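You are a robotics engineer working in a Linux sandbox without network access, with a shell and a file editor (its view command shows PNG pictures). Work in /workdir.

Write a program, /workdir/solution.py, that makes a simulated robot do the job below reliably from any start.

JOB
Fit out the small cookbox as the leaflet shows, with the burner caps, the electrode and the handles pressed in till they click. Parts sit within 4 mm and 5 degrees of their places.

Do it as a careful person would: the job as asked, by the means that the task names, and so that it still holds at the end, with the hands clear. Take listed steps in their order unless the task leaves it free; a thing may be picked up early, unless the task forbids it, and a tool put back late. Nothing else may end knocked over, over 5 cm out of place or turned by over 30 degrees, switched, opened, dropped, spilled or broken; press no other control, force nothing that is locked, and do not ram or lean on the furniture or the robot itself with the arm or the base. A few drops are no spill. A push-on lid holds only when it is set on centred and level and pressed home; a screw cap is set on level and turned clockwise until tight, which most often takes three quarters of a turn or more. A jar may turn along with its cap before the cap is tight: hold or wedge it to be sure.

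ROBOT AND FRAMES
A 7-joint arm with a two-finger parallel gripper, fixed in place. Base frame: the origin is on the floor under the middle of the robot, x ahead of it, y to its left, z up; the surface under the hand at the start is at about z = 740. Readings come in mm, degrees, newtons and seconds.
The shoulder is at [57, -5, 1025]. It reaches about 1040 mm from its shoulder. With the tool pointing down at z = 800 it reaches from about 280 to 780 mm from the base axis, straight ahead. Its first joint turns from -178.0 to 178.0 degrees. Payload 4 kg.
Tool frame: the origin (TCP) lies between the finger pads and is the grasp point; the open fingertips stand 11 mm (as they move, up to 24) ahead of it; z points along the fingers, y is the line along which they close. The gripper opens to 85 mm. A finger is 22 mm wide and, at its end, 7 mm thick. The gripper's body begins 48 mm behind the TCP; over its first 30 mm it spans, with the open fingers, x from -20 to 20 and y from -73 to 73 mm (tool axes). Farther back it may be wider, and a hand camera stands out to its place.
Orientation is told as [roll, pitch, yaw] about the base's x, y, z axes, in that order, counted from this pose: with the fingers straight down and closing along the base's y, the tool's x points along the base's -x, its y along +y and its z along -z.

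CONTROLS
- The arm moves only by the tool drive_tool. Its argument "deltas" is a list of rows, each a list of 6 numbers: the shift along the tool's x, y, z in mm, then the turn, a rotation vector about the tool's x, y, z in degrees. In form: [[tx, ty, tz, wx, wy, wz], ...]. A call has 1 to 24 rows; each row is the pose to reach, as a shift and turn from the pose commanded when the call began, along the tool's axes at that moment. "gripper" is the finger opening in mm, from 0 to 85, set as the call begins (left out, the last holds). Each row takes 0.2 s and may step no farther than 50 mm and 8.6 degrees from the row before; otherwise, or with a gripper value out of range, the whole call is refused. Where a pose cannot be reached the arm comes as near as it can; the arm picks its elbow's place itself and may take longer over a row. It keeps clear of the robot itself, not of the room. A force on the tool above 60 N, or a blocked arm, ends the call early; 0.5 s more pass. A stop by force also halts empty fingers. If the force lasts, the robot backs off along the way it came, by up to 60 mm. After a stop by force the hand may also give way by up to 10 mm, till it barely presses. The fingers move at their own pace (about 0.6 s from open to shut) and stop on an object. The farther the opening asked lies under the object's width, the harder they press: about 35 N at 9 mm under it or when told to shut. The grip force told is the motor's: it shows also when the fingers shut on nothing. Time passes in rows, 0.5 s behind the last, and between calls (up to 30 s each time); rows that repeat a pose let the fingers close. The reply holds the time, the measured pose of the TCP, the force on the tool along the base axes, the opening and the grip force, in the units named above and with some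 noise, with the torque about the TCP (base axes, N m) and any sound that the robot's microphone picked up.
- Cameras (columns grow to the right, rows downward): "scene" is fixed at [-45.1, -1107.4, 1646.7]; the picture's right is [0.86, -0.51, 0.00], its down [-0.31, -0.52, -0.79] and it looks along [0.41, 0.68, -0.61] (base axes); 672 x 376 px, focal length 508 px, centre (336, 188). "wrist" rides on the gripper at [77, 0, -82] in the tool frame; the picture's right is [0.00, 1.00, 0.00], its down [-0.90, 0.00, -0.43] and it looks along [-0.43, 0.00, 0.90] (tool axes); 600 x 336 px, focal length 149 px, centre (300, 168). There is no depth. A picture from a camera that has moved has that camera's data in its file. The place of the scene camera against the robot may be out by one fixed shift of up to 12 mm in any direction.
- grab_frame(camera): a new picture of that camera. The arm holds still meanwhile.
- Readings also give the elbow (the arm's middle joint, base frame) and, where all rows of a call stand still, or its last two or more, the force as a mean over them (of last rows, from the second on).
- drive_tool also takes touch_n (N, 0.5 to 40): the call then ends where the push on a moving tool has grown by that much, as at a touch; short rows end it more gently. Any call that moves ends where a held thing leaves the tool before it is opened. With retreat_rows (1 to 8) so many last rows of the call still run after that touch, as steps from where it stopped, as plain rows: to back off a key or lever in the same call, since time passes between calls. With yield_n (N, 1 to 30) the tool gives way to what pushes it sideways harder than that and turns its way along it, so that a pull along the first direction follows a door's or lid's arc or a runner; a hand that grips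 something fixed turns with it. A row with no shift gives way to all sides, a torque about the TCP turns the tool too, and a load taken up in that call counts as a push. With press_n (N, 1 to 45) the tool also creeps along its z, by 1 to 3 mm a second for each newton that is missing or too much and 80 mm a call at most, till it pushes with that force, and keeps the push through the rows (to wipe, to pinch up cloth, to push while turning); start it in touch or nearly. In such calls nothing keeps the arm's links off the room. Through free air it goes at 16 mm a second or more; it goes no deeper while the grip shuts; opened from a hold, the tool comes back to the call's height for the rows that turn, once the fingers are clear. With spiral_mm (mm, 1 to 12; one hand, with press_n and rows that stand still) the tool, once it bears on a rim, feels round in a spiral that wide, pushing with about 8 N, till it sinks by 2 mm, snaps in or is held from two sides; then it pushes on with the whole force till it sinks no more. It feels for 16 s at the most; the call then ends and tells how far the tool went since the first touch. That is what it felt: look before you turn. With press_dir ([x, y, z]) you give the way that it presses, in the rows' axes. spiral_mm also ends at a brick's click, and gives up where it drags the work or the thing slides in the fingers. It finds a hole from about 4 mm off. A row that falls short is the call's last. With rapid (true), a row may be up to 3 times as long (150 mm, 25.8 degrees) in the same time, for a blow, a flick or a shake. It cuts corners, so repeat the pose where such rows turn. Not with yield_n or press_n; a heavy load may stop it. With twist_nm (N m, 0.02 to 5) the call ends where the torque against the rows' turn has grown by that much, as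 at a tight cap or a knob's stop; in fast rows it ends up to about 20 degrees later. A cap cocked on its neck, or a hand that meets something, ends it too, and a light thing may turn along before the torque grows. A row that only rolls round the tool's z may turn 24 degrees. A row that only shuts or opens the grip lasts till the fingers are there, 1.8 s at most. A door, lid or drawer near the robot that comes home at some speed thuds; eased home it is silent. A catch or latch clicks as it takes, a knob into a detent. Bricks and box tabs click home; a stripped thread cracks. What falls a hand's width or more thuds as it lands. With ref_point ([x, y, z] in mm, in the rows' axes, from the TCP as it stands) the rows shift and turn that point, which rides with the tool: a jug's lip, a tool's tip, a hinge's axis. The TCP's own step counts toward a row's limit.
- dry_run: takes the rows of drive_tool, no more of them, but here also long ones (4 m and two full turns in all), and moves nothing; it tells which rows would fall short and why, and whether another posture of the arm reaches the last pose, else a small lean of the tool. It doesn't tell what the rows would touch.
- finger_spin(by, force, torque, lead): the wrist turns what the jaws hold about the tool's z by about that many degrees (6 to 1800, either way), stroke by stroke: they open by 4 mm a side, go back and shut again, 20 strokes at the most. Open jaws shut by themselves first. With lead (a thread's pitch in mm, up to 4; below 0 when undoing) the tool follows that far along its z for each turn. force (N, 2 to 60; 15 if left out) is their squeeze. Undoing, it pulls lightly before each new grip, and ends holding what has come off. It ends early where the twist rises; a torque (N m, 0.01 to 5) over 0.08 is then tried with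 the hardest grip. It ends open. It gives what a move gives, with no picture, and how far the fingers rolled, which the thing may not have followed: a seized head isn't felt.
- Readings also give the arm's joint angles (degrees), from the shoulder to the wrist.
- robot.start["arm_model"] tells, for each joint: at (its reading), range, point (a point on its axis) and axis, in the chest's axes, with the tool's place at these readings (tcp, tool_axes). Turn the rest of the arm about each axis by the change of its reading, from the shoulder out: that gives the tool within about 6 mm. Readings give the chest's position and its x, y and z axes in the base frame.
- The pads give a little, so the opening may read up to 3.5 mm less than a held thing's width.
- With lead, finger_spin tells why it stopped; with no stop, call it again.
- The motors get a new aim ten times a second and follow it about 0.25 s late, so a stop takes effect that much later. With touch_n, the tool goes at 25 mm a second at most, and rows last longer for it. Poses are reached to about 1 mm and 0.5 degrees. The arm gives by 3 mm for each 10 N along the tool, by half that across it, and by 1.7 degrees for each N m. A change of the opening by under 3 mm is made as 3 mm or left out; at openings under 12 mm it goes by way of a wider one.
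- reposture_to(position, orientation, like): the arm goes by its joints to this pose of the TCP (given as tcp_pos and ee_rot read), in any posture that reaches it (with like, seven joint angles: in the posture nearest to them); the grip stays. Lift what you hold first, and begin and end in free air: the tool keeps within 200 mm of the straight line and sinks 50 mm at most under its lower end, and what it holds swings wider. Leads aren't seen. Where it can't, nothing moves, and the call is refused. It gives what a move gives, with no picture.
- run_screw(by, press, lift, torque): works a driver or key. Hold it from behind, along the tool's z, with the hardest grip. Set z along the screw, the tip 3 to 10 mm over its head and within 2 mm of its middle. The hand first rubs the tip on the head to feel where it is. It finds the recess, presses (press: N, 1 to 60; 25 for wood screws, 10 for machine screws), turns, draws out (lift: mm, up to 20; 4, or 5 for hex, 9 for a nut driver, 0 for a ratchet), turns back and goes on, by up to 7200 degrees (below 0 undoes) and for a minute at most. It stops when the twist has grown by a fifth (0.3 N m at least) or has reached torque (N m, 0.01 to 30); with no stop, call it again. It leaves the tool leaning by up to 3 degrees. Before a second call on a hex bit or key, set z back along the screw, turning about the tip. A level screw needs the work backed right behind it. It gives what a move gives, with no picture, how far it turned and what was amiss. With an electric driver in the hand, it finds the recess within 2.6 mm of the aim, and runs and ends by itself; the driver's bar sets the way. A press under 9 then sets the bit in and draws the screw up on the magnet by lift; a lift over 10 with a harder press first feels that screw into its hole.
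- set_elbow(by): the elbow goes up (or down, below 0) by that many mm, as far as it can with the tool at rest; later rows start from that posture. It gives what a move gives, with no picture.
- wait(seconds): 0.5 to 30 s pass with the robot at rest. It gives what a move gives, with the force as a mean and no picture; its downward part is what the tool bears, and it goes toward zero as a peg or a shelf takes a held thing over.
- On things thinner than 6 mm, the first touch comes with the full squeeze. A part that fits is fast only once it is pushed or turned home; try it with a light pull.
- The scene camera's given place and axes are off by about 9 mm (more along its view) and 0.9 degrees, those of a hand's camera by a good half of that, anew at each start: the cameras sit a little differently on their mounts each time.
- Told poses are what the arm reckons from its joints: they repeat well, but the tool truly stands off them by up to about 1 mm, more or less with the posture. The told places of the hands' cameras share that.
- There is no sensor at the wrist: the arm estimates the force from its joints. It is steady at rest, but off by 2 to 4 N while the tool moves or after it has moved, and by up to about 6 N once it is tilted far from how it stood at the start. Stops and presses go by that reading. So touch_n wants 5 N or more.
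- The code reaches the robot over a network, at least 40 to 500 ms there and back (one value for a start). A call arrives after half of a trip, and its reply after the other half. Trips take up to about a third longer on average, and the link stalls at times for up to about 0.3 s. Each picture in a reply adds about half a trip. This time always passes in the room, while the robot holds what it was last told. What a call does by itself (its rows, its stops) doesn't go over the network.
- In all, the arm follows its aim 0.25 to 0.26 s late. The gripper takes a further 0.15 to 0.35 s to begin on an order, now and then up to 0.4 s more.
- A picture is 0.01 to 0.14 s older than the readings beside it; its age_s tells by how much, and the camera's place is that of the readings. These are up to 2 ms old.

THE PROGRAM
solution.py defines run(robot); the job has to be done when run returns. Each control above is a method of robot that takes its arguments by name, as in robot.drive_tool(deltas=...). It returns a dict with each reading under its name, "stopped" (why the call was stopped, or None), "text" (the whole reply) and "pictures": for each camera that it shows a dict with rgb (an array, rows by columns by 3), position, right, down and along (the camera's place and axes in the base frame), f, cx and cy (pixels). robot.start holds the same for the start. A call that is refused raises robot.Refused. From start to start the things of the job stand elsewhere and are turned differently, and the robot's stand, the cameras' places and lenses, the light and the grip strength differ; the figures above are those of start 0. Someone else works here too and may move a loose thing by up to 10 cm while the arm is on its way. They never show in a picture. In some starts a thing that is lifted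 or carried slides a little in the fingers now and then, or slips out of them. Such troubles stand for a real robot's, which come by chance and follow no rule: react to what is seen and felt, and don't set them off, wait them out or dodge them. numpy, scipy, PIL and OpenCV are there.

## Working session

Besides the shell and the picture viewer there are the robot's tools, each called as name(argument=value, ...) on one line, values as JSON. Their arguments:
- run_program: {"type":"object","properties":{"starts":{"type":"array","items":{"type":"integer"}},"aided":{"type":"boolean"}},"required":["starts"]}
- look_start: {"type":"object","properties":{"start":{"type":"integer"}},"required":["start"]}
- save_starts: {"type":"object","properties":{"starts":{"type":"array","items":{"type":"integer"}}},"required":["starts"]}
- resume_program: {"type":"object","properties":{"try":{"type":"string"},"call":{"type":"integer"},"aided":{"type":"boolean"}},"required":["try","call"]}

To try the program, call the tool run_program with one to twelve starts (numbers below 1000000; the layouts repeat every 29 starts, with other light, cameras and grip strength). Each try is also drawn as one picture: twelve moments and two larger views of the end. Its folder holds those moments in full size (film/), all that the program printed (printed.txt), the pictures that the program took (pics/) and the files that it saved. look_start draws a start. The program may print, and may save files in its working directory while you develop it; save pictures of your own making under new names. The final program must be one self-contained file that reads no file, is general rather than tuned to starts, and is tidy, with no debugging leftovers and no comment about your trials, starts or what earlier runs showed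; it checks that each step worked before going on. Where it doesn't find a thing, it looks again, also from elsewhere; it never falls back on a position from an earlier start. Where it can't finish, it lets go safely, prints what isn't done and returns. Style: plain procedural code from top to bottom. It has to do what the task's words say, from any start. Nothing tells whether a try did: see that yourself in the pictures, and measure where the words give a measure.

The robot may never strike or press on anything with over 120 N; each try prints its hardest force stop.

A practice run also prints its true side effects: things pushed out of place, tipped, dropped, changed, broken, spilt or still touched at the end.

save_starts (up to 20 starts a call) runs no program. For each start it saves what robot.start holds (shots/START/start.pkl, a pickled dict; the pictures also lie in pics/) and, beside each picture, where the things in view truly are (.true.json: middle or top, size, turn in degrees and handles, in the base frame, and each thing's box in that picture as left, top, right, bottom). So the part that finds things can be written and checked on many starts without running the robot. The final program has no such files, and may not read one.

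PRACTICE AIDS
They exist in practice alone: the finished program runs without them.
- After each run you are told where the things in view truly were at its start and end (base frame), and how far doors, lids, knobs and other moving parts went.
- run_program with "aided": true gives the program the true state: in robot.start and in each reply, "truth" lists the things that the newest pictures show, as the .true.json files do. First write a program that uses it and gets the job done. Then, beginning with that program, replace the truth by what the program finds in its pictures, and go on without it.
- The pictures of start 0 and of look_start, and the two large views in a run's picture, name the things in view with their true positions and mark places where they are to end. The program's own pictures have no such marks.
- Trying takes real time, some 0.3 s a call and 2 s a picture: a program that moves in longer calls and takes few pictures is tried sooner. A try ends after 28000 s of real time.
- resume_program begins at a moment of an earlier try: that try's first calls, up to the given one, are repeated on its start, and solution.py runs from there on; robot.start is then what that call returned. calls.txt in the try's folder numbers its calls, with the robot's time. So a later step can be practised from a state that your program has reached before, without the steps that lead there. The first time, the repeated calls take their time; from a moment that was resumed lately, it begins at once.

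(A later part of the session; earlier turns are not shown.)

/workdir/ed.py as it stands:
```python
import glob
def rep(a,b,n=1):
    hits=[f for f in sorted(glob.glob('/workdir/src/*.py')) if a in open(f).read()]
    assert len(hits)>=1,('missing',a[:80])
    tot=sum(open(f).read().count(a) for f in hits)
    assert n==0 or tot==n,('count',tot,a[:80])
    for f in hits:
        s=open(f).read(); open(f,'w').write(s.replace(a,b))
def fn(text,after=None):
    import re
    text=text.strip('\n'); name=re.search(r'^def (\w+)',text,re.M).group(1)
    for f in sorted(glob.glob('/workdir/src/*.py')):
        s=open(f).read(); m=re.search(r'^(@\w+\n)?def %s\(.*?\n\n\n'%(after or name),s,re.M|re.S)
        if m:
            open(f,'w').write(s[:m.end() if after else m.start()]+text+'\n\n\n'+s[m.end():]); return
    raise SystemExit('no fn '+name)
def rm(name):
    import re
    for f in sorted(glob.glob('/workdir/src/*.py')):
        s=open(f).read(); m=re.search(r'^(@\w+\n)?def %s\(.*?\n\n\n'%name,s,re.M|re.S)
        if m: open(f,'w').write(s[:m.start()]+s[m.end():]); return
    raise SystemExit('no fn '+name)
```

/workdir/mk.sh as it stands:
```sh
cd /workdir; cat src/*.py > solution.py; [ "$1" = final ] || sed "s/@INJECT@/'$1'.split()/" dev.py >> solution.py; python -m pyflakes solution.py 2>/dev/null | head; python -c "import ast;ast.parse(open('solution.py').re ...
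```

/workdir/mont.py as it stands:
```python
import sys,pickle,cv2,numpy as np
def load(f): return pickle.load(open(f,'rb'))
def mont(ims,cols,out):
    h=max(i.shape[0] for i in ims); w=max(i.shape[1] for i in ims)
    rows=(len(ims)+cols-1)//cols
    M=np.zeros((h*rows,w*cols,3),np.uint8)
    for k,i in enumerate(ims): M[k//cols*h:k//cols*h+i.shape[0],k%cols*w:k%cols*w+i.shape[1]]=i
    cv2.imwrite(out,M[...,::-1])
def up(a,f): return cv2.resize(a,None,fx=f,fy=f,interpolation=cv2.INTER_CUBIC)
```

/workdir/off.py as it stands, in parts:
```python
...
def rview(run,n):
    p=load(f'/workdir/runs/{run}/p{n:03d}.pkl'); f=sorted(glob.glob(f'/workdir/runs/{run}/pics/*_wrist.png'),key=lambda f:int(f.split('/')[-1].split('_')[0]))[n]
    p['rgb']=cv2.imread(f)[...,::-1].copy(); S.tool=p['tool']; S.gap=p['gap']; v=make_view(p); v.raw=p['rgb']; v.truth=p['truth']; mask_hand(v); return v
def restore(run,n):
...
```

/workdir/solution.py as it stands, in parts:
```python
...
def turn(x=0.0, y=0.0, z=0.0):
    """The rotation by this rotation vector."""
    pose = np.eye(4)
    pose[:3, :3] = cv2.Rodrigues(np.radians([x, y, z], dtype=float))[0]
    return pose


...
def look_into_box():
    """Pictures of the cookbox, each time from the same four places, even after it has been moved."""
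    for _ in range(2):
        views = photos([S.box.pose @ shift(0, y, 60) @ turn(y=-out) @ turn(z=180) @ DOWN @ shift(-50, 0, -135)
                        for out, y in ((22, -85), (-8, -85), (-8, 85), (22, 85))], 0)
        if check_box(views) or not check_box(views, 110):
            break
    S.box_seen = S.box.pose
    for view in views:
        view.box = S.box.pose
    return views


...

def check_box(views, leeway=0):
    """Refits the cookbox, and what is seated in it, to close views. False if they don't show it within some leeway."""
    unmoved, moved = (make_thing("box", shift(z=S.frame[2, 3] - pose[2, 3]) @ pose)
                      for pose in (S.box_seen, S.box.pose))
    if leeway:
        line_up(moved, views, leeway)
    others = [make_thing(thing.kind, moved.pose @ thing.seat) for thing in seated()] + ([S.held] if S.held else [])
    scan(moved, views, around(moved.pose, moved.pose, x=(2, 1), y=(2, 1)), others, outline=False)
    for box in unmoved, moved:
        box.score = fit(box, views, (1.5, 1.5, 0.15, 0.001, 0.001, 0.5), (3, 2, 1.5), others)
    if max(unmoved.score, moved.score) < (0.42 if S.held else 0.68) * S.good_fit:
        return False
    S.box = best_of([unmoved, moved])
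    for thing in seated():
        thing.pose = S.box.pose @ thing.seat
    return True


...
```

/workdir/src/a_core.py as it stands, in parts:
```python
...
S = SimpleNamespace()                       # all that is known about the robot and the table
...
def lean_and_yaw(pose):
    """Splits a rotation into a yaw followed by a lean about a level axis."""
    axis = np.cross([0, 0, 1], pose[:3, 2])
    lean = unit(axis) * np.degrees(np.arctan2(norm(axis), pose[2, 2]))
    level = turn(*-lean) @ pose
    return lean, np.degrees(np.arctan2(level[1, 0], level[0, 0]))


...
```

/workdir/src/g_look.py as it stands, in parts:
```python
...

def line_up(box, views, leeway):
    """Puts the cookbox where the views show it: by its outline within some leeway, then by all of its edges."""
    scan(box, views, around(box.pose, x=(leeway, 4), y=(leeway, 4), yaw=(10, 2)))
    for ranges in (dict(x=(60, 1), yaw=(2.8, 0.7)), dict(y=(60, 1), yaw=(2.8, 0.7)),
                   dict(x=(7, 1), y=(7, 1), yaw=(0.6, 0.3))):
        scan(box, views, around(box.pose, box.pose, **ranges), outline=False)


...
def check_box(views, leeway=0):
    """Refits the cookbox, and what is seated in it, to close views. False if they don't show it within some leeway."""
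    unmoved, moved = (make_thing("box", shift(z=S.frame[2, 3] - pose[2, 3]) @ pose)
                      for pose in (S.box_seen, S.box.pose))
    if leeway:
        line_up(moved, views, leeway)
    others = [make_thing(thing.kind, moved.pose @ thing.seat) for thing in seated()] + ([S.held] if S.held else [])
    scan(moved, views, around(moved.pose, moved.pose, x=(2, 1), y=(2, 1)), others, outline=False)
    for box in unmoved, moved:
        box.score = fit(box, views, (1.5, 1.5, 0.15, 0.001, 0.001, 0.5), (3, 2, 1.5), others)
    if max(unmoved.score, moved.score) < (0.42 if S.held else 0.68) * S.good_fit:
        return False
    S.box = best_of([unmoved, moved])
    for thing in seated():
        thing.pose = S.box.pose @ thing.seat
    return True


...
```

```bash
cd /workdir && cp old/final_v4.py solution.py; for s in 140 143 148; do echo == $s; grep -h '>>\|INJECT' runs/052_start$s/log.txt | cut -c1-150; done; echo == 134; cat lg.sh; bash lg.sh 052_start134 0 420 | cut -c1-230
```

```text
== 140
 112 c53 p26  >> seat tent cost 0.4 lean 0,0 grip [ 0.   0.  10.5] to [-0.2 -0.  66.1] yaw0 tilt0
 125 c61 p28  INJECT tent [-87.7 289.4  80.2] yaw72 tilt6
 148 c75 p34  >> seat tent cost 0.4 lean 0,0 grip [ 0.   0.  10.5] to [-0.2 -0.  66.1] yaw0 tilt0
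 192 c105 p44  >> seat tent cost 0.7 lean 0,0 grip [ 0.   0.  10.5] to [-0.3 72.1 66. ] yaw180 tilt0
 208 c113 p46  INJECT tent [-65.5 301.8  79.9] yaw25 tilt63
 239 c130 p52  >> seat tent cost 0.0 lean 5,0 grip [ 0.   0.  10.5] to [-0.3 72.1 66. ] yaw-0 tilt0
 281 c160 p62  >> seat tent cost 2.7 lean 20,20 grip [-21.   0.  13.] to [ -0.2 -71.9  66. ] yaw-0 tilt0
 294 c168 p64  INJECT tent [134.9 355.   96.1] yaw82 tilt2
 314 c182 p70  >> seat tent cost 5.4 lean 20,20 grip [-21.   0.  13.] to [ -0.2 -71.9  66. ] yaw-0 tilt0
== 143
 110 c52 p26  >> seat tent cost 0.2 lean 0,0 grip [ 0.   0.  10.5] to [ 0.  -0.5 66.3] yaw0 tilt0
 124 c60 p28  INJECT tent [ -5.6 286.6  72.8] yaw75 tilt68
 154 c77 p34  >> seat tent cost 0.2 lean 0,0 grip [ 0.   0.  10.5] to [ 0.  -0.5 66.3] yaw0 tilt0
 200 c107 p44  >> seat tent cost 0.3 lean 0,0 grip [ 0.   0.  10.5] to [  0.1 -72.2  66.4] yaw-0 tilt0
 217 c116 p46  INJECT tent [-87.  296.5 105.7] yaw70 tilt68
 247 c133 p52  >> seat tent cost 0.0 lean 0,0 grip [ 0.   0.  10.5] to [  0.1 -72.2  66.4] yaw-0 tilt0
 289 c163 p62  >> seat tent cost 2.6 lean 20,20 grip [-21.   0.  13.] to [ 0.  72.  66.6] yaw-180 tilt0
 320 c174 p64  INJECT tent [176.3 341.9  97.1] yaw45 tilt71
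 356 c192 p70  >> slide tent cost 24.2 lean 46,46 grip [  0.    2.8 -17.8] to [ 96.4 266.8  10.5] yaw67 tilt145
 385 c207 p74  >> lay tent cost 17.2 lean 2,56 grip [-20.   22.1  -8.5] to [ 62.  312.   22.4] yaw60 tilt87
 435 c236 p80  >> seat tent cost 0.0 lean 0,0 grip [ 0.   0.  10.5] to [ 0.  72.  66.6] yaw0 tilt0
== 148
 120 c52 p26  >> seat tent cost 0.9 lean 0,0 grip [ 0.   0.  10.5] to [ 0.  0. 66.] yaw-0 tilt0
 136 c60 p28  INJECT tent [-82.4 291.3  95.9] yaw55 tilt68
 194 c83 p37  >> seat tent cost 2.1 lean 20,20 grip [-21.   0.  13.] to [ 0.  0. 66.] yaw-0 tilt0
 240 c113 p47  >> seat tent cost 4.5 lean 0,0 grip [60.   0.  10.5] to [ 0.1 72.  66.1] yaw0 tilt0
 258 c121 p49  INJECT tent [-92.  381.3 109.7] yaw22 tilt71
 302 c138 p55  >> lay tent cost 18.2 lean 2,56 grip [  0.  -22.1  -8.5] to [ 90.  374.   22.4] yaw-120 tilt87
 361 c168 p61  >> seat tent cost 1.0 lean 10,10 grip [ 3.1  0.  12.1] to [ 0.1 72.  66.1] yaw-180 tilt0
 408 c198 p71  >> lay tent cost 17.8 lean 21,56 grip [ 0.  22.1 -8.5] to [  2.  380.   22.4] yaw60 tilt87
 462 c227 p77  >> seat tent cost 0.1 lean 0,0 grip [ 0.   0.  10.5] to [ -0.  -72.   66.2] yaw0 tilt0
 477 c235 p79  INJECT tent [-30.4 331.3  79.9] yaw59 tilt65
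 504 c252 p85  >> seat tent cost 0.1 lean 0,0 grip [ 0.   0.  10.5] to [ -0.  -72.   66.2] yaw0 tilt0
== 134
awk -v a=$2 -v b=$3 '$1>=a && $1<=b' runs/$1/log.txt | sed 's/  */ /g; s/array//; s/\[ /[/g' | grep -v "${4:-zzz}" | cut -c1-150
 10 c6 p3 spot_box box [20.8 -372.6 0. ] yaw-45 tilt0 s0.43 [11s]
 46 c18 p9 find_box (True, 'box [21.4 -373.1 -0.5] yaw-45 tilt0 s0.43 TRUE[0.6 0.1] y-0.0 t0', ([2.7, -4.1, 4.2, -0.1, -0.1, 0.6])) [15s]
 59 c26 p13 check_box True [-0.3 0.2 0. ] s0.46 TRUE[0.8 0.5] y-0.1 t0 
 83 c46 p23 survey 10 
 83 c46 p23 update_things +grate [-161.5 -308.6 5. ] yaw85 tilt0 s1.84 TRUE[0.6 0.9 0.5] y0.5 t0; +grate [80.5 -306.5 5. ] yaw84 tilt0 s1.62 TRUE[1. 0
 121 c52 p26 study tent [-72.7 299.4 12.7] yaw87 tilt0 s1.63 TRUE[0.4 0.2 -0.2] y0.2 t0 views 3 
 121 c52 p26 >> seat tent cost 0.5 lean 0,0 grip [0. 0. 10.5] to [-0.4 -0.1 66. ] yaw0 tilt0
 131 c56 p27 reach_for (([0.4, -0.2, -0. ]), 's0.81', 'TRUE[0.4 0.2 -0.2] y0.2 t0') 
 135 c59 p28 look_in_hand [0.6 0.1 0.2 -0.1 0. -0. ] s0.80 TRUE[0.1 0.1 0.2] y0.2 t0 
 137 c60 p28 pick (True, 43.9) 
 140 c61 p28 INJECT tent [-64.9 248.4 90.6] yaw51 tilt72
 159 c74 p31 update_things -tent [5s]
 159 c74 p31 hunt tent [-15.7 357.1 32.7] yaw-88 tilt51 s0.26 TRUE[16.3 -4.5 -20.2] y-3.6 t0 [15s]
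 159 c74 p31 study tent [-11.9 356.8 29.4] yaw-92 tilt47 s0.48 TRUE[12.4 -4.2 -16.9] y0.2 t0 views 3 
 208 c94 p41 survey 10 
 208 c94 p41 update_things +tent [95.6 500.8 12.4] yaw39 tilt0 s0.96 TRUE[62.6 -132. 0.1] y10.4 t0; +burner [-219.5 327.9 19.1] yaw-90 tilt1 s1.08 TRU
 208 c94 p41 search tent missing False [42s]
 232 c100 p44 update_things +burner [-165.8 328.5 18.1] yaw-91 tilt1 s0.58 TRUE[0.8 1.6 1.4] y1.9 t1; -burner 
 232 c100 p44 study tent [0.1 352.1 12.6] yaw88 tilt0 s1.13 TRUE[0.5 0.5 -0.1] y0.1 t0 views 3 
 232 c100 p44 >> seat tent cost 0.2 lean 0,0 grip [0. 0. 10.5] to [-0.4 -0.1 66. ] yaw0 tilt0
 242 c103 p45 reach_for ('NONE', 's0.11', 'TRUE[6.8 2.6 -0.1] y-3.9 t0') 
 242 c103 p45 pick (False, 56.5) 
 250 c110 p48 update_things +tent [6.5 353.4 12.4] yaw84 tilt0 s1.62 TRUE[0.4 1.4 0.1] y-0.2 t0; -tent 
 250 c110 p48 study tent [6.5 353.4 12.4] yaw84 tilt0 s1.62 TRUE[0.4 1.4 0.1] y-0.2 t0 views 3 
 250 c110 p48 >> seat tent cost 1.0 lean 0,0 grip [-15. 0. 10.5] to [-0.4 -0.1 66. ] yaw-180 tilt0
 261 c113 p49 reach_for (([0.1, -0.1, -0. ]), 's0.81', 'TRUE[0.4 1.4 0.1] y-0.2 t0') 
 265 c116 p50 look_in_hand [-0. 0. 0.2 0.2 0.3 0.1] s0.75 TRUE[0. 1.4 0.1] y-0.2 t0 
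 267 c117 p50 pick (True, 43.9) 
 272 c120 p51 look_in_hand [-0.6 0.4 0. 0.1 -0.3 0. ] s0.72 TRUE[0.4 1.2 0.4] y0.0 t0 
 272 c120 p51 check_box False [0. 0. -0.] s0.07 TRUE[55.9 9. ] y-21.1 t0 
 272 c120 p51 seat False 
 277 c123 p52 look_in_hand [0.1 -0.2 0.3 0.1 0.3 -0.1] s0.78 TRUE[0.2 1.3 0.2] y0.1 t0 
 282 c126 p52 feel (True, 'left -0.2', ([-13.2, 299.9, 12.2])) 
 285 c128 p52 lay True 
 285 c128 p52 put_aside False 
 296 c137 p56 check_box False [0. 0. -0.] s0.06 TRUE[55.9 9. ] y-21.1 t0 
 296 c137 p56 check_box False [0. 0. -0.] s0.12 TRUE[55.9 9. ] y-21.1 t0 [7s]
 312 c143 p59 study tent [-14.1 300. 12.6] yaw-135 tilt0 s1.52 TRUE[0.5 0.3 -0.1] y0.1 t0 views 3 
 312 c143 p59 >> seat tent cost 0.2 lean 0,0 grip [0. 0. 10.5] to [-0.3 -72.1 66. ] yaw-180 tilt0
 316 c146 p60 reach_for (([-0. , -0.2, -0. ]), 's0.78', 'TRUE[0.5 0.3 -0.1] y0.1 t0') 
 320 c149 p61 look_in_hand [0.5 0.1 0.3 0. 0. -0.1] s0.77 TRUE[-0.3 0.8 -0.1] y0.2 t0 
 322 c150 p61 pick (True, 43.9) 
 327 c153 p62 look_in_hand [0.1 0.1 0.5 0.1 -0.2 -0.1] s0.71 TRUE[0.6 0.5 0.7] y-0.3 t0 
 327 c153 p62 check_box False [0. 0. -0.] s0.07 TRUE[55.9 9. ] y-21.1 t0 
 327 c153 p62 seat False 
 332 c156 p63 look_in_hand [-0.1 0.1 -0. 0. 0.1 0.1] s0.83 TRUE[-0.2 0.5 0.6] y-0.2 t0 
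 337 c159 p63 feel (True, 'left -0.3', ([-12.7, 301. , 12.3])) 
 340 c161 p63 lay True 
 340 c161 p63 put_aside False 
 351 c170 p67 check_box False [0. 0. -0.] s0.06 TRUE[55.9 9. ] y-21.1 t0 
 351 c170 p67 check_box False [0. 0. -0.] s0.12 TRUE[55.9 9. ] y-21.1 t0 [7s]
 369 c176 p70 study tent [-14.1 300.3 12.9] yaw-135 tilt0 s1.65 TRUE[-0.2 0.7 -0.4] y-0.2 t0 views 3 
 369 c176 p70 >> seat tent cost 1.7 lean 0,0 grip [30. 0. 10.5] to [-0.4 -0.1 66. ] yaw-180 tilt0
 377 c179 p71 reach_for (([0.8, -0.1, -0. ]), 's0.73', 'TRUE[-0.2 0.7 -0.4] y-0.2 t0') 
 382 c182 p72 look_in_hand [-0.4 0.1 0.3 -0. 0. 0.1] s0.78 TRUE[-0.3 0.1 0.2] y-0.0 t0 
 384 c183 p72 pick (True, 43.9) 
 388 c186 p73 look_in_hand [-0.1 0.1 0.3 0.2 -0.2 -0. ] s0.73 TRUE[0.4 0.3 0.9] y-0.4 t0 
 388 c186 p73 check_box False [0. 0. -0.] s0.07 TRUE[55.9 9. ] y-21.1 t0 
 388 c186 p73 seat False 
 393 c189 p74 look_in_hand [-0.2 0.1 0.2 -0. 0.2 0.1] s0.81 TRUE[0.2 0.3 1.3] y-0.3 t0 
 398 c192 p74 feel (True, 'left -0.7', ([-13.5, 299.8, 11.6])) 
 400 c194 p74 lay True 
 400 c194 p74 put_aside False 
 412 c203 p78 check_box False [0. 0. -0.] s0.06 TRUE[55.9 9. ] y-21.1 t0 
 412 c203 p78 check_box False [0. 0. -0.] s0.12 TRUE[55.9 9. ] y-21.1 t0 [8s]
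```

View /workdir/runs/052_start134/film.png

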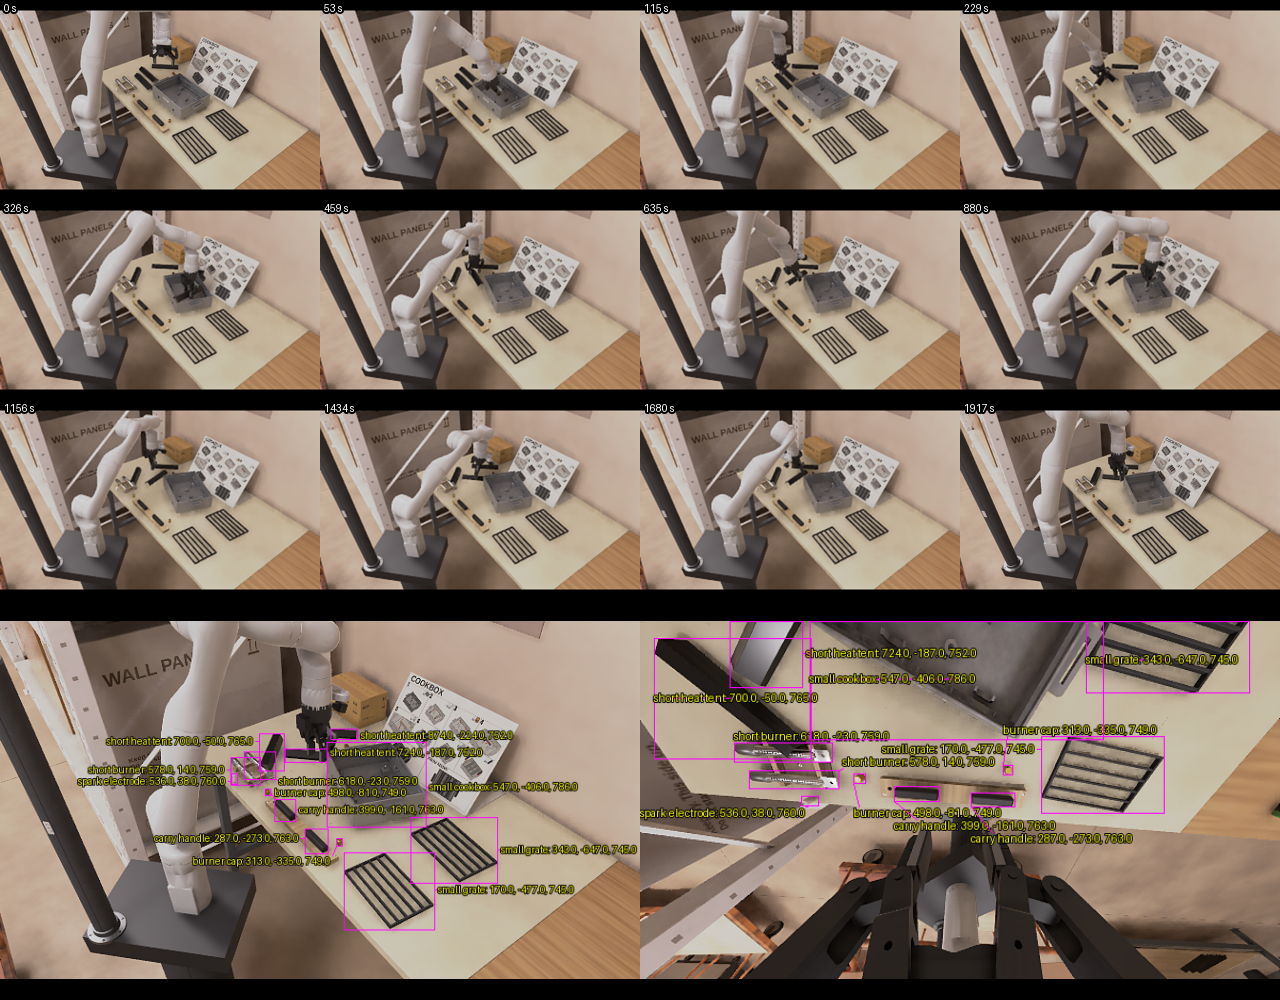

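```bash
cd /workdir && cat > x1.py <<'E'
import pickle,numpy as np
np.set_printoptions(suppress=True,precision=0,linewidth=200)
for n in range(24,53):
    p=pickle.load(open(f'runs/052_start134/p{n:03d}.pkl','rb'))
    print(n,'c',p['call'],p['tool'][:3,3],[(t['name'][-4:],list(map(int,t['centre'])),int(t['yaw'])) for t in p['truth'] if t['name']=='small cookbox' or 'tent' in t['name'] or 'tube' in t['name']])
E
python x1.py; sed -n 1,200p runs/052_start134/moves.txt | awk '$1>=59 && $1<=104' | cut -c1-200; cat off.py
```

```text
24 c 48 [ 636. -106.  842.] [('tent', [662, -110, 752], 132), ('tent', [751, -124, 752], -47), ('tent', [874, -224, 752], 4), ('tube', [753, -325, 747], 36), ('kbox', [502, -373, 786], -135)]
25 c 50 [636. -79. 836.] [('tent', [662, -110, 752], 132), ('tent', [751, -124, 752], -47), ('tent', [874, -224, 752], 4), ('tube', [753, -325, 747], 36), ('kbox', [502, -373, 786], -135)]
26 c 52 [637.  -8. 832.] [('tent', [662, -110, 752], 132), ('tent', [751, -124, 752], -47), ('tent', [874, -224, 752], 4), ('tube', [753, -325, 747], 36), ('kbox', [502, -373, 786], -135)]
27 c 56 [ 661. -110.  781.] [('tent', [662, -110, 752], 132), ('tent', [751, -124, 752], -47), ('tent', [874, -224, 752], 4), ('tube', [753, -325, 747], 36), ('kbox', [502, -373, 786], -135)]
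28 c 59 [ 661. -110.  763.] [('tent', [662, -110, 752], 132), ('tent', [751, -124, 752], -47), ('tent', [874, -224, 752], 4), ('tube', [753, -325, 747], 36), ('kbox', [502, -373, 786], -135)]
29 c 68 [578. -94. 842.] [('tent', [579, -94, 831], 80), ('tent', [751, -124, 752], -47), ('tent', [874, -224, 752], 4), ('tube', [753, -325, 747], 36), ('kbox', [502, -373, 786], -135)]
30 c 71 [ 550. -148.  809.] [('tent', [555, -146, 800], 163), ('tent', [751, -124, 752], -47), ('tent', [874, -224, 752], 4), ('tube', [753, -325, 747], 36), ('kbox', [524, -390, 786], -145)]
31 c 74 [ 726. -183.  841.] [('tent', [728, -176, 831], 170), ('tent', [751, -124, 752], -47), ('tent', [874, -224, 752], 4), ('tube', [753, -325, 747], 36), ('kbox', [547, -406, 786], -156)]
32 c 76 [ 307. -193.  905.] [('tent', [313, -197, 894], 52), ('tent', [751, -124, 752], -47), ('tent', [874, -224, 752], 4), ('tube', [753, -325, 747], 36), ('kbox', [547, -406, 786], -156)]
33 c 78 [ 212. -382.  902.] [('tent', [215, -389, 891], 22), ('tent', [751, -124, 752], -47), ('tent', [874, -224, 752], 4), ('tube', [753, -325, 747], 36), ('kbox', [547, -406, 786], -156)]
34 c 80 [  59. -484.  902.] [('tent', [60, -491, 892], 0), ('tent', [751, -124, 752], -47), ('tent', [874, -224, 752], 4), ('tube', [753, -325, 747], 36)]
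35 c 82 [ 255. -677.  879.] [('tent', [260, -687, 871], 15), ('tent', [751, -124, 752], -47), ('tent', [874, -224, 752], 4), ('tube', [753, -325, 747], 36), ('kbox', [547, -406, 786], -156)]
36 c 84 [ 330. -590.  894.] [('tent', [334, -597, 885], 24), ('tent', [751, -124, 752], -47), ('tent', [874, -224, 752], 4), ('tube', [753, -325, 747], 36), ('kbox', [547, -406, 786], -156)]
37 c 86 [ 635. -247.  898.] [('tent', [642, -250, 888], 66), ('tent', [751, -124, 752], -47), ('tent', [874, -224, 752], 4), ('tube', [753, -325, 747], 36), ('kbox', [547, -406, 786], -156)]
38 c 88 [806. -97. 864.] [('tent', [817, -98, 857], 82), ('tent', [751, -124, 752], -47), ('tent', [874, -224, 752], 4), ('tube', [753, -325, 747], 36), ('kbox', [547, -406, 786], -156)]
39 c 90 [678.  67. 902.] [('tent', [685, 69, 892], 96), ('tent', [751, -124, 752], -47), ('tent', [874, -224, 752], 4), ('tube', [753, -325, 747], 36)]
40 c 92 [569.  42. 903.] [('tent', [576, 43, 893], 95), ('tent', [751, -124, 752], -47), ('tent', [874, -224, 752], 4), ('tube', [753, -325, 747], 36)]
41 c 94 [ 438. -154.  904.] [('tent', [445, -157, 893], 68), ('tent', [751, -124, 752], -47), ('tent', [874, -224, 752], 4), ('tube', [753, -325, 747], 36), ('kbox', [547, -406, 786], -156)]
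42 c 96 [ 642. -105.  806.] [('tent', [652, -106, 798], 79), ('tent', [751, -124, 752], -47), ('tent', [874, -224, 752], 4), ('tube', [753, -325, 747], 36), ('kbox', [547, -406, 786], -156)]
43 c 98 [ 725. -120.  841.] [('tent', [732, -121, 830], 80), ('tent', [751, -124, 752], -47), ('tent', [874, -224, 752], 4), ('tube', [753, -325, 747], 36), ('kbox', [547, -406, 786], -156)]
44 c 100 [705. -39. 841.] [('tent', [712, -39, 830], 80), ('tent', [751, -124, 752], -47), ('tent', [874, -224, 752], 4), ('tube', [753, -325, 747], 36), ('kbox', [547, -406, 786], -156)]
45 c 103 [ 751. -124.  781.] [('tent', [700, -50, 765], 90), ('tent', [757, -127, 752], -51), ('tent', [874, -224, 752], 4), ('tube', [753, -325, 747], 36), ('kbox', [547, -406, 786], -156)]
46 c 106 [ 641. -104.  807.] [('tent', [700, -50, 765], 90), ('tent', [757, -127, 752], -51), ('tent', [874, -224, 752], 4), ('tube', [753, -325, 747], 36), ('kbox', [547, -406, 786], -156)]
47 c 108 [ 724. -120.  841.] [('tent', [700, -50, 765], 90), ('tent', [757, -127, 752], -51), ('tent', [874, -224, 752], 4), ('tube', [753, -325, 747], 36), ('kbox', [547, -406, 786], -156)]
48 c 110 [705. -38. 842.] [('tent', [700, -50, 765], 90), ('tent', [757, -127, 752], -51), ('tent', [874, -224, 752], 4), ('tube', [753, -325, 747], 36), ('kbox', [547, -406, 786], -156)]
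49 c 113 [ 744. -137.  781.] [('tent', [700, -50, 765], 90), ('tent', [757, -127, 752], -51), ('tent', [874, -224, 752], 4), ('tube', [753, -325, 747], 36), ('kbox', [547, -406, 786], -156)]
50 c 116 [ 744. -138.  763.] [('tent', [700, -50, 765], 90), ('tent', [757, -127, 752], -51), ('tent', [874, -224, 752], 4), ('tube', [753, -325, 747], 36), ('kbox', [547, -406, 786], -156)]
51 c 120 [ 512. -383.  864.] [('tent', [700, -50, 765], 90), ('tent', [502, -372, 854], 45), ('tent', [874, -224, 752], 4), ('tube', [753, -325, 747], 36), ('kbox', [547, -406, 786], -156)]
52 c 123 [ 720. -150.  781.] [('tent', [700, -50, 765], 90), ('tent', [705, -150, 770], 90), ('tent', [874, -224, 752], 4), ('tube', [753, -325, 747], 36), ('kbox', [547, -406, 786], -156)]
60 136.6 3 [662.1, -109.9, 785.1] [0.2, 0.0, -138.2] [-11.4, 55.5, -2.1, 67.1, 2.2, 57.3, 50.9] [-0.6, -0.7, -1.2] 43.9 {}
61 139.8 13 [629.3, -141.3, 833.3] [71.9, 0.2, -173.6] [42.2, 77.3, 51.9, 81.7, 25.1, 51.4, -30.1] [4.4, 2.4, -3.7] 43.9 {}
62 141.2 2 [629.3, -141.1, 832.5] [71.9, 0.1, -173.6] [42.3, 77.5, 51.9, 81.7, 25.2, 51.4, -30.1] [4.2, 2.4, -3.5] 69.5 {'gripper': 68.9}
63 142.4 2 [624.5, -103.9, 845.0] [71.9, 0.2, -173.6] [45.3, 75.9, 51.1, 80.6, 24.4, 56.0, -29.6] [4.4, 1.2, -2.9] 69.5 {}
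64 144.5 2 [624.3, -103.5, 845.0] [71.9, 0.1, -173.6] [45.3, 75.9, 51.1, 80.6, 24.4, 56.1, -29.6] [4.3, 0.8, -1.4] 43.9 {'gripper': 0.0}
65 145.9 2 [624.3, -103.5, 844.7] [71.9, 0.1, -173.6] [45.3, 75.9, 51.1, 80.5, 24.4, 56.1, -29.6] [4.2, 0.8, -2.8] 56.5 {'gripper': 55.9}
66 147.7 5 [622.5, -87.4, 895.8] [71.9, 0.1, -173.6] [47.1, 70.5, 52.0, 80.8, 25.8, 59.7, -26.3] [3.0, 1.3, -4.8] 56.5 {}
67 150.8 11 [578.4, -93.6, 841.5] [-0.1, 0.1, 169.5] [-1.2, 41.5, 15.6, 86.7, -12.9, 53.4, 10.2] [-0.1, -0.9, 1.9] 43.9 {'gripper': 0.0}
69 154.6 14 [544.8, -142.9, 806.8] [19.4, 0.8, -101.2] [-25.6, 35.9, -9.9, 113.7, 13.0, 11.9, 84.9] [-11.2, 10.4, -0.2] 49.0 {'gripper': 0.0}
70 155.5 1 [549.6, -147.7, 809.0] [19.5, 0.2, -99.8] [-26.4, 36.1, -10.7, 112.4, 13.7, 13.0, 86.1] [-10.2, 13.1, 0.4] 47.5 {'gripper': 0.0}
72 158.0 5 [732.3, -186.3, 845.4] [0.7, -0.9, -99.4] [-16.8, 65.6, -6.6, 32.8, 6.9, 81.0, 93.7] [-0.3, 0.0, 0.9] 43.9 {'gripper': 0.0}
73 158.9 1 [726.3, -183.1, 841.2] [-0.1, -0.2, -100.5] [-17.1, 65.3, -6.8, 34.3, 6.4, 80.7, 92.8] [-0.1, -0.5, 0.8] 43.9 {'gripper': 0.0}
75 186.3 19 [306.9, -192.8, 904.6] [0.1, -0.3, 142.2] [-20.0, 12.7, 21.6, 122.8, -6.3, 45.8, 7.7] [1.1, 0.1, -2.4] 43.9 {'gripper': 0.0}
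77 189.1 6 [212.1, -382.2, 902.1] [0.0, 0.1, 111.8] [-45.6, 25.2, 31.7, 106.7, -16.4, 52.6, 16.7] [-0.2, -2.2, -1.1] 43.9 {'gripper': 0.0}
79 190.9 5 [59.3, -483.8, 902.4] [-0.1, -0.2, 89.9] [-66.5, 35.1, 38.0, 92.3, -23.9, 61.2, 21.0] [0.6, -0.8, -1.4] 43.9 {'gripper': 0.0}
81 193.4 8 [255.4, -676.9, 879.2] [-0.2, 18.2, 105.8] [-60.6, 51.3, 29.5, 64.8, -30.2, 52.1, 17.8] [-1.3, 1.0, -1.3] 43.9 {'gripper': 0.0}
83 195.8 4 [330.0, -589.5, 894.5] [0.0, 7.6, 114.5] [-52.5, 49.5, 29.0, 62.7, -24.7, 65.6, 14.5] [-0.2, -0.5, -3.5] 43.9 {'gripper': 0.0}
85 199.2 13 [634.6, -247.2, 898.4] [0.2, 3.4, 156.6] [-14.1, 48.0, 20.3, 62.1, -16.1, 68.9, 9.6] [-0.3, -0.3, -2.1] 43.9 {'gripper': 0.0}
87 201.4 7 [805.7, -97.4, 863.5] [0.2, 26.4, 172.5] [-0.2, 52.7, 15.8, 64.7, -19.7, 38.3, 12.2] [-1.9, -1.2, -1.3] 43.9 {'gripper': 0.0}
89 203.6 6 [677.9, 67.1, 902.1] [-0.1, 2.6, -173.6] [12.8, 47.5, 15.0, 61.5, -12.0, 69.8, 7.6] [-1.1, 0.6, -0.1] 43.9 {'gripper': 0.0}
91 205.0 3 [569.1, 41.8, 903.3] [0.0, 0.3, -175.1] [15.0, 34.8, 17.0, 86.5, -11.1, 60.1, 9.5] [-1.4, -1.2, -0.5] 43.9 {'gripper': 0.0}
93 207.5 7 [438.1, -154.5, 903.9] [-0.1, 0.0, 157.9] [-3.8, 24.0, 25.5, 106.9, -12.9, 52.0, 13.3] [-1.5, -0.1, -0.3] 43.9 {'gripper': 0.0}
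95 228.8 7 [641.8, -104.6, 805.8] [-0.1, 20.0, 169.8] [-2.0, 42.4, 13.1, 98.1, -24.4, 21.8, 21.2] [-1.9, -0.5, -0.1] 43.9 {'gripper': 0.0}
97 230.7 3 [724.7, -120.1, 841.3] [0.0, 0.0, 169.6] [-7.4, 61.5, 9.5, 42.3, -8.5, 76.7, 3.5] [-0.7, 1.0, -0.1] 43.9 {'gripper': 0.0}
99 232.1 3 [705.0, -39.1, 841.3] [0.2, 0.2, 169.7] [0.3, 56.2, 9.5, 54.1, -8.1, 70.1, -2.6] [-0.4, -0.6, -0.4] 43.9 {'gripper': 0.0}
101 241.2 10 [750.2, -124.2, 781.2] [0.1, -0.3, -137.2] [-10.4, 70.5, -0.8, 33.3, 1.0, 76.4, 52.7] [-1.1, -0.9, -0.4] 56.5 {'gripper': 56.0}
102 242.0 1 [750.6, -124.0, 780.8] [0.1, -0.3, -137.2] [-10.4, 70.6, -0.8, 33.1, 1.0, 76.4, 52.6] [-1.4, -1.1, -1.2] 56.5 {}
104 244.0 1 [750.6, -124.1, 798.1] [0.1, -0.3, -137.2] [-10.4, 69.6, -0.8, 32.1, 1.0, 78.4, 52.6] [-1.4, -2.0, -0.2] 56.5 {}
import glob,pickle,time,sys
from mont import load,mont,up
for f_ in sorted(glob.glob('/workdir/src/*.py')): exec(compile(open(f_).read(),f_,'exec'))
np.set_printoptions(suppress=True,precision=2,linewidth=200)
S.shoulder=np.array([60,0,1025.]); S.mount=np.eye(4); S.table=740.
def views_of(D):
    V=[]
    for p in D:
        S.tool=p['tool']; S.gap=p['gap']; v=make_view(p); v.raw=p['rgb']; v.tag=p.get('tag'); mask_hand(v,10); V.append(v)
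    return V
def over(v,things,f=2,gain=1.3,crop=None,hand=True):
    a=np.clip(up(v.raw,f)*gain,0,255).astype(np.uint8)
    for t in things:
        i=shown_edges(t,v,[o for o in things if o is not t],False)
        if len(i):
            for x,y in ((project(v,apply(t.pose,t.shape.points[i]))+.5)*f).astype(int): a[y,x]=(0,255,0)
    if hand: a[cv2.morphologyEx(cv2.resize(v.clear,None,fx=f,fy=f),cv2.MORPH_GRADIENT,np.ones((2,2)))>0]=(255,0,255)
    if crop is not None:
        c=((project(v,crop[0])+.5)*f).astype(int); w,h=crop[1:]; x=int(np.clip(c[0]-w//2,0,a.shape[1]-w)); y=int(np.clip(c[1]-h//2,0,a.shape[0]-h)); a=a[y:y+h,x:x+w]
    return a
RUNS={int(f.split('start')[1].split('/')[0]):f for f in sorted(glob.glob('/workdir/runs/01[12]_start*/views.pkl'))}
RUNS=dict(sorted(RUNS.items()))
BOX=[b for _,b in load('/workdir/boxes.pkl')]
KN={'short burner':'burner','burner cap':'cap','crossover tube':'tube','spark electrode':'electrode','short heat tent':'tent','small grate':'grate','carry handle':'handle','small cookbox':'box'}
def truths(D):
    T={}
    for p in D:
        for t in p['truth']:
            if t['name'] in KN and not any(k[0]==t['name'] and norm(np.subtract(k[1],t['centre']))<4 for k in T): T[t['name'],tuple(t['centre'])]=dict(t,kind=KN[t['name']])
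    return list(T.values())
def ready(s):
    D=load(RUNS[s]); S.mount,S.table_colour,B,S.camera=load('/workdir/cal.pkl')[s]; V=views_of(D)
    for v in V: mask_hand(v)
    S.box=make_thing('box',B); S.things=[S.box]; S.table=B[2,3]
    return V,truths(D)
def as_old(v,frame):
    L=inv(frame)@v.told@S.mount
    return dict(rgb=v.raw,position=L[:3,3],right=L[:3,0],down=L[:3,1],along=L[:3,2],f=v.focal,cx=300,cy=168)
def tpose(t):
    return shift(*t['centre'])@turn(z=t['yaw']+{'tube':0}.get(t['kind'],90))
def rview(run,n):
    p=load(f'/workdir/runs/{run}/p{n:03d}.pkl'); f=sorted(glob.glob(f'/workdir/runs/{run}/pics/*_wrist.png'),key=lambda f:int(f.split('/')[-1].split('_')[0]))[n]
    p['rgb']=cv2.imread(f)[...,::-1].copy(); S.tool=p['tool']; S.gap=p['gap']; v=make_view(p); v.raw=p['rgb']; v.truth=p['truth']; mask_hand(v); return v
def restore(run,n):
    p=load(f'/workdir/runs/{run}/p{n:03d}.pkl'); st=p['state']
    for k in('mount','table_colour','camera','frame','in_hand','failed'): setattr(S,k,st[k])
    S.box=make_thing('box',st['box']); S.good_fit=0.45; S.box_seen=S.box.pose; S.things=[]; S.mistaken=[]; S.random=np.random.default_rng(0)
    for k,po,se,sc in st['things']: t=make_thing(k,po); t.seat=se; t.score=sc; S.things.append(t)
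    S.aim=S.tool=p['tool']; S.gap=S.held_gap=p['gap']; S.held=st['held'] and make_thing(st['held'],S.tool@S.in_hand)
    try: z=np.load(f'/workdir/runs/{run}/table.npz'); S.top,S.tall=z['top'],z['tall']; S.inland=2*(cv2.distanceTransform(S.top,cv2.DIST_L2,5)-cv2.distanceTransform(1-S.top,cv2.DIST_L2,5))
    except OSError: pass
    S.reply={'joint angles':[0]*7}
def tposes(v): return [dict(t,kind=KN[t['name']]) for t in v.truth if t['name'] in KN]
def over(v,things,f=2,gain=1.3,crop=None,hand=False):
    a=np.clip(255*(np.clip(up(v.raw,f)/255,0,1))**(1/gain),0,255).astype(np.uint8)
    for t in things:
        i=shown_edges(t,v,[o for o in things if o is not t],False)
        if len(i):
            P=t.shape.points[i]; A=t.shape.along[i]*0.3
            for p,q in zip(*[((project(v,apply(t.pose,P+s*A))+.5)*f-.5).round().astype(int) for s in(1,-1)]): cv2.line(a,tuple(map(int,p)),tuple(map(int,q)),(0,255,0))
    if crop is not None:
        c=((project(v,crop[0])+.5)*f).astype(int); w,h=crop[1:]; x=int(np.clip(c[0]-w//2,0,a.shape[1]-w)); y=int(np.clip(c[1]-h//2,0,a.shape[0]-h)); a=a[y:y+h,x:x+w]
    return a
def ortho(v,pose,xr,yr,z,res=10,gain=2):
    g=np.moveaxis(np.mgrid[xr[1]:xr[0]:-1/res,yr[1]:yr[0]:-1/res],0,-1); P=np.dstack([g,np.full(g.shape[:2],z)])
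    a=np.uint8(255*np.clip(sample(np.float32(v.raw),project(v,apply(pose,P)),cv2.INTER_CUBIC)/255,0,1)**(1/gain))
    for x in range(int(xr[0])//5*5+5,int(xr[1]),5): r=int((xr[1]-x)*res); a[r,:25]=(0,255,0); cv2.putText(a,str(x),(26,r+4),0,.35,(0,255,0))
    for y in range(int(yr[0])//5*5+5,int(yr[1]),5): r=int((yr[1]-y)*res); a[:15,r]=(0,255,0); cv2.putText(a,str(y),(r-8,26),0,.35,(0,255,0))
    return a
def box_sets(run):
    import re
    return [14]+[int(m) for m in re.findall(r' p(\d+) +(?:sits_right|confirm True)',open(f'/workdir/runs/{run}/log.txt').read())]
def fview(run,n,gap=0):
    import json
    f=sorted(glob.glob(f'/workdir/runs/{run}/pics/*_wrist.png'),key=lambda f:int(f.split('/')[-1].split('_')[0]))[n]
    p=json.load(open(f[:-3]+'json')); p['rgb']=cv2.imread(f)[...,::-1].copy(); S.gap=gap; v=make_view(p); v.tool=v.told@inv(S.camera); v.raw=p['rgb']; v.truth=[]; mask_hand(v); return v
```

```bash
cd /workdir && cat > e_box.py <<'E'
from ed import *
rep('def line_up(box, views, leeway):','def line_up(box, views, leeway, twist=10):')
rep('y=(leeway, 4), yaw=(10, 2)))','y=(leeway, 4), yaw=(twist, 2)))')
rep('line_up(moved, views, leeway)','line_up(moved, views, leeway, 30)')
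E
python e_box.py; cat > x2.py <<'E'
from off import *
import resource
restore('052_start134',56); V=[rview('052_start134',n) for n in range(53,57)]
for lee in (0,110,0):
    t=time.time(); r=check_box(V,lee); print(lee,r,S.box.pose[:3,3],lean_and_yaw(S.box.pose)[1],S.box.score,time.time()-t,resource.getrusage(0).ru_maxrss/1e3)
print([(t['centre'],t['yaw']) for t in V[0].truth if t['name']=='small cookbox'])
E
python x2.py; cat src/c_vision.py | sed -n '/^def scan/,/^def /p'
```

```text
0 False [ 501.08 -372.84  739.54] -44.94889857048595 0 0.8286972045898438 160.172
def scan(thing, views, poses, others=(), outline=True):
    """Puts a thing at whichever of these nearby poses lays its edges best on those of the views."""
    merit = edge_merit(thing, views, poses, others, outline)
    thing.pose = poses[merit.argmax()] if merit.any() else thing.pose


def breed(thing, poses, merit, spreads, count):Traceback (most recent call last):
  File "/workdir/x2.py", line 5, in <module>
    t=time.time(); r=check_box(V,lee); print(lee,r,S.box.pose[:3,3],lean_and_yaw(S.box.pose)[1],S.box.score,time.time()-t,resource.getrusage(0).ru_maxrss/1e3)
                     ~~~~~~~~~^^^^^^^
  File "/workdir/src/g_look.py", line 123, in check_box
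    line_up(moved, views, leeway, 30)
    ~~~~~~~^^^^^^^^^^^^^^^^^^^^^^^^^^
  File "/workdir/src/g_look.py", line 22, in line_up
    scan(box, views, around(box.pose, x=(leeway, 4), y=(leeway, 4), yaw=(twist, 2)))
    ~~~~^^^^^^^^^^^^^^^^^^^^^^^^^^^^^^^^^^^^^^^^^^^^^^^^^^^^^^^^^^^^^^^^^^^^^^^^^^^^
  File "/workdir/src/c_vision.py", line 171, in scan
    merit = edge_merit(thing, views, poses, others, outline)
  File "/workdir/src/c_vision.py", line 163, in edge_merit
    left, right = (sample(view.rgb, pixels + side) / S.table_colour @ CONTRAST for side in (across, -across))
    ^^^^^^^^^^^
  File "/workdir/src/c_vision.py", line 163, in <genexpr>
    left, right = (sample(view.rgb, pixels + side) / S.table_colour @ CONTRAST for side in (across, -across))
                   ~~~~~~^^^^^^^^^^^^^^^^^^^^^^^^^
  File "/workdir/src/c_vision.py", line 39, in sample
    values = cv2.remap(image, np.resize(pixels.astype(np.float32), (count // 256 + 1, 256, 2)), None, method)
cv2.error: OpenCV(4.12.0) /io/opencv/modules/imgproc/src/imgwarp.cpp:1713: error: (-215:Assertion failed) dst.cols < SHRT_MAX && dst.rows < SHRT_MAX && src.cols < SHRT_MAX && src.rows < SHRT_MAX in function 'remap'
```

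```bash
cd /workdir && sed -n 30,45p src/c_vision.py; sed -n '/^def edge_merit/,/^def scan/p' src/c_vision.py; grep -n 'edge_merit(\|scan(' src/*.py | cut -c1-170; sed -n '/^def best_of/,/^def /p' src/*.py
```

```text
    """Pixel places of points; those behind the camera land far outside the picture."""
    seen = apply(inv(view.told @ S.mount), points)
    depth = seen[..., 2:]
    return np.where(depth > 5, view.focal * seen[..., :2] / np.maximum(depth, 5) + view.middle, -999)


def sample(image, pixels, method=cv2.INTER_LINEAR):
    """Values of an image at pixel places."""
    count = pixels.size // 2
    values = cv2.remap(image, np.resize(pixels.astype(np.float32), (count // 256 + 1, 256, 2)), None, method)
    return values.reshape(-1, *image.shape[2:])[:count].reshape(pixels.shape[:-1] + image.shape[2:])


def paint(image, pixels, value, margin=0):
    """Fills the convex hull of some pixel places, widened by a margin."""
    outline = cv2.convexHull(pixels.round().astype(np.int32))
def edge_merit(thing, views, poses, others=(), outline=True, reach=1.5):
    """For poses near a thing's own, how much contrast the views show across its edges, up to reach pixels away."""
    merit = np.zeros(len(poses))
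    for view in views:
        index = shown_edges(thing, view, others, outline)
        stride = len(index) // (150 if outline else 400) + 1
        if len(index):
            points, along = thing.shape.points[index[::stride]], thing.shape.along[index[::stride]]
            pixels = project(view, apply(poses, points))
            across = unit(project(view, apply(poses, points + along)) - pixels)[..., ::-1] * [reach, -reach]
            left, right = (sample(view.rgb, pixels + side) / S.table_colour @ CONTRAST for side in (across, -across))
            contrast = norm(left - right, axis=2) / (left[..., 0] + right[..., 0] + 0.3)
            merit += (np.tanh(4 * contrast) * sample(view.clear, pixels, cv2.INTER_NEAREST)).sum(1)
    return merit


def scan(thing, views, poses, others=(), outline=True):
src/c_vision.py:153:def edge_merit(thing, views, poses, others=(), outline=True, reach=1.5):
src/c_vision.py:169:def scan(thing, views, poses, others=(), outline=True):
src/c_vision.py:171:    merit = edge_merit(thing, views, poses, others, outline)
src/d_find.py:11:    scan(pads, [still], around(pads.pose, S.camera, x=(14, 2), y=(14, 2), z=(24, 3)), [links])
src/d_find.py:12:    scan(pads, [still], around(pads.pose, S.camera, x=(3, 1), y=(3, 1), z=(4, 1)), [links])
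src/e_parts.py:183:        scan(thing, views, around(thing.pose, spot, **ranges), neighbours(thing), outline="rack" not in kind)
src/e_parts.py:254:        edges = edge_merit(tab, views, poses, others, reach=1).reshape(len(rolls) + 1, -1).max(1)[:-1]
src/e_parts.py:293:        scan(trial, views, around(thing.pose, thing.pose, **ranges), neighbours(thing))
src/e_parts.py:304:        breed(thing, [thing.pose], lambda poses: edge_merit(thing, views, poses, others, reach=reach), part, count)
src/e_parts.py:339:        scan(thing, views, around(thing.pose, x=(12, 2), y=(12, 2), z=(3, 3), yaw=(swivel, swivel)), neighbours(thing))
src/g_look.py:22:    scan(box, views, around(box.pose, x=(leeway, 4), y=(leeway, 4), yaw=(twist, 2)))
src/g_look.py:25:        scan(box, views, around(box.pose, box.pose, **ranges), outline=False)
src/g_look.py:125:    scan(moved, views, around(moved.pose, moved.pose, x=(2, 1), y=(2, 1)), others, outline=False)
src/g_look.py:156:        scan(part, views, around(part.pose, x=(16, 1.6), y=(16, 1.6), yaw=(30, 10)), neighbours(part))
src/h_act.py:122:        scan(moved, views, around(moved.pose, axes, z=(25 if on_end(part) else 10, 1), pitch=(18, 1.5)))
def best_of(things):
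    return max(things, key=lambda thing: thing.score)


def make_view(picture):
```

```bash
cd /workdir && cat > e_box2.py <<'E'
from ed import *
rep('def line_up(box, views, leeway, twist=10):','def line_up(box, views, leeway):')
rep('y=(leeway, 4), yaw=(twist, 2)))','y=(leeway, 4), yaw=(10, 2)))')
rep('        line_up(moved, views, leeway, 30)','        moved.pose = moved.pose @ turn(z=twist)\n        line_up(moved, views, leeway)')
rep('def check_box(views, leeway=0):','def check_box(views, leeway=0, twist=0):')
rep('not check_box(views, 110):','not any(check_box(views, 110, twist) for twist in (0, 20, -20)):')
E
python e_box2.py; sed -i 's/for lee in (0,110,0)/for lee in ((0,),(110,0),(110,20),(110,-20),(0,))/; s/check_box(V,lee)/check_box(V,*lee)/' x2.py; python x2.py; bash mk.sh final; diff old/final_v4.py solution.py; python lint.py | grep -v 'undefined top'; awk 'length>120' solution.py
```

```text
(0,) False [ 501.08 -372.84  739.54] -44.94889857048595 0 0.8461968898773193 159.98
(110, 0) False [ 501.08 -372.84  739.54] -44.94889857048595 0 6.9594597816467285 928.42
(110, 20) False [ 501.08 -372.84  739.54] -44.94889857048595 0 7.9537553787231445 1029.008
(110, -20) True [ 545.78 -406.2   739.36] -65.63619904203904 0.4714755025147675 7.221638202667236 1069.116
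(0,) True [ 545.78 -406.2   739.36] -65.63658433832944 0.4714864998762472 0.7328081130981445 1069.116
[([547.0, -406.0, 786.0], -156.0)]
1952 solution.py
1502c1502
<         if check_box(views) or not check_box(views, 110):
---
>         if check_box(views) or not any(check_box(views, 110, twist) for twist in (0, 20, -20)):
1534c1534
< def check_box(views, leeway=0):
---
> def check_box(views, leeway=0, twist=0):
1538a1539
>         moved.pose = moved.pose @ turn(z=twist)
unused top: {'run'}
S only stored set() only loaded set()
```

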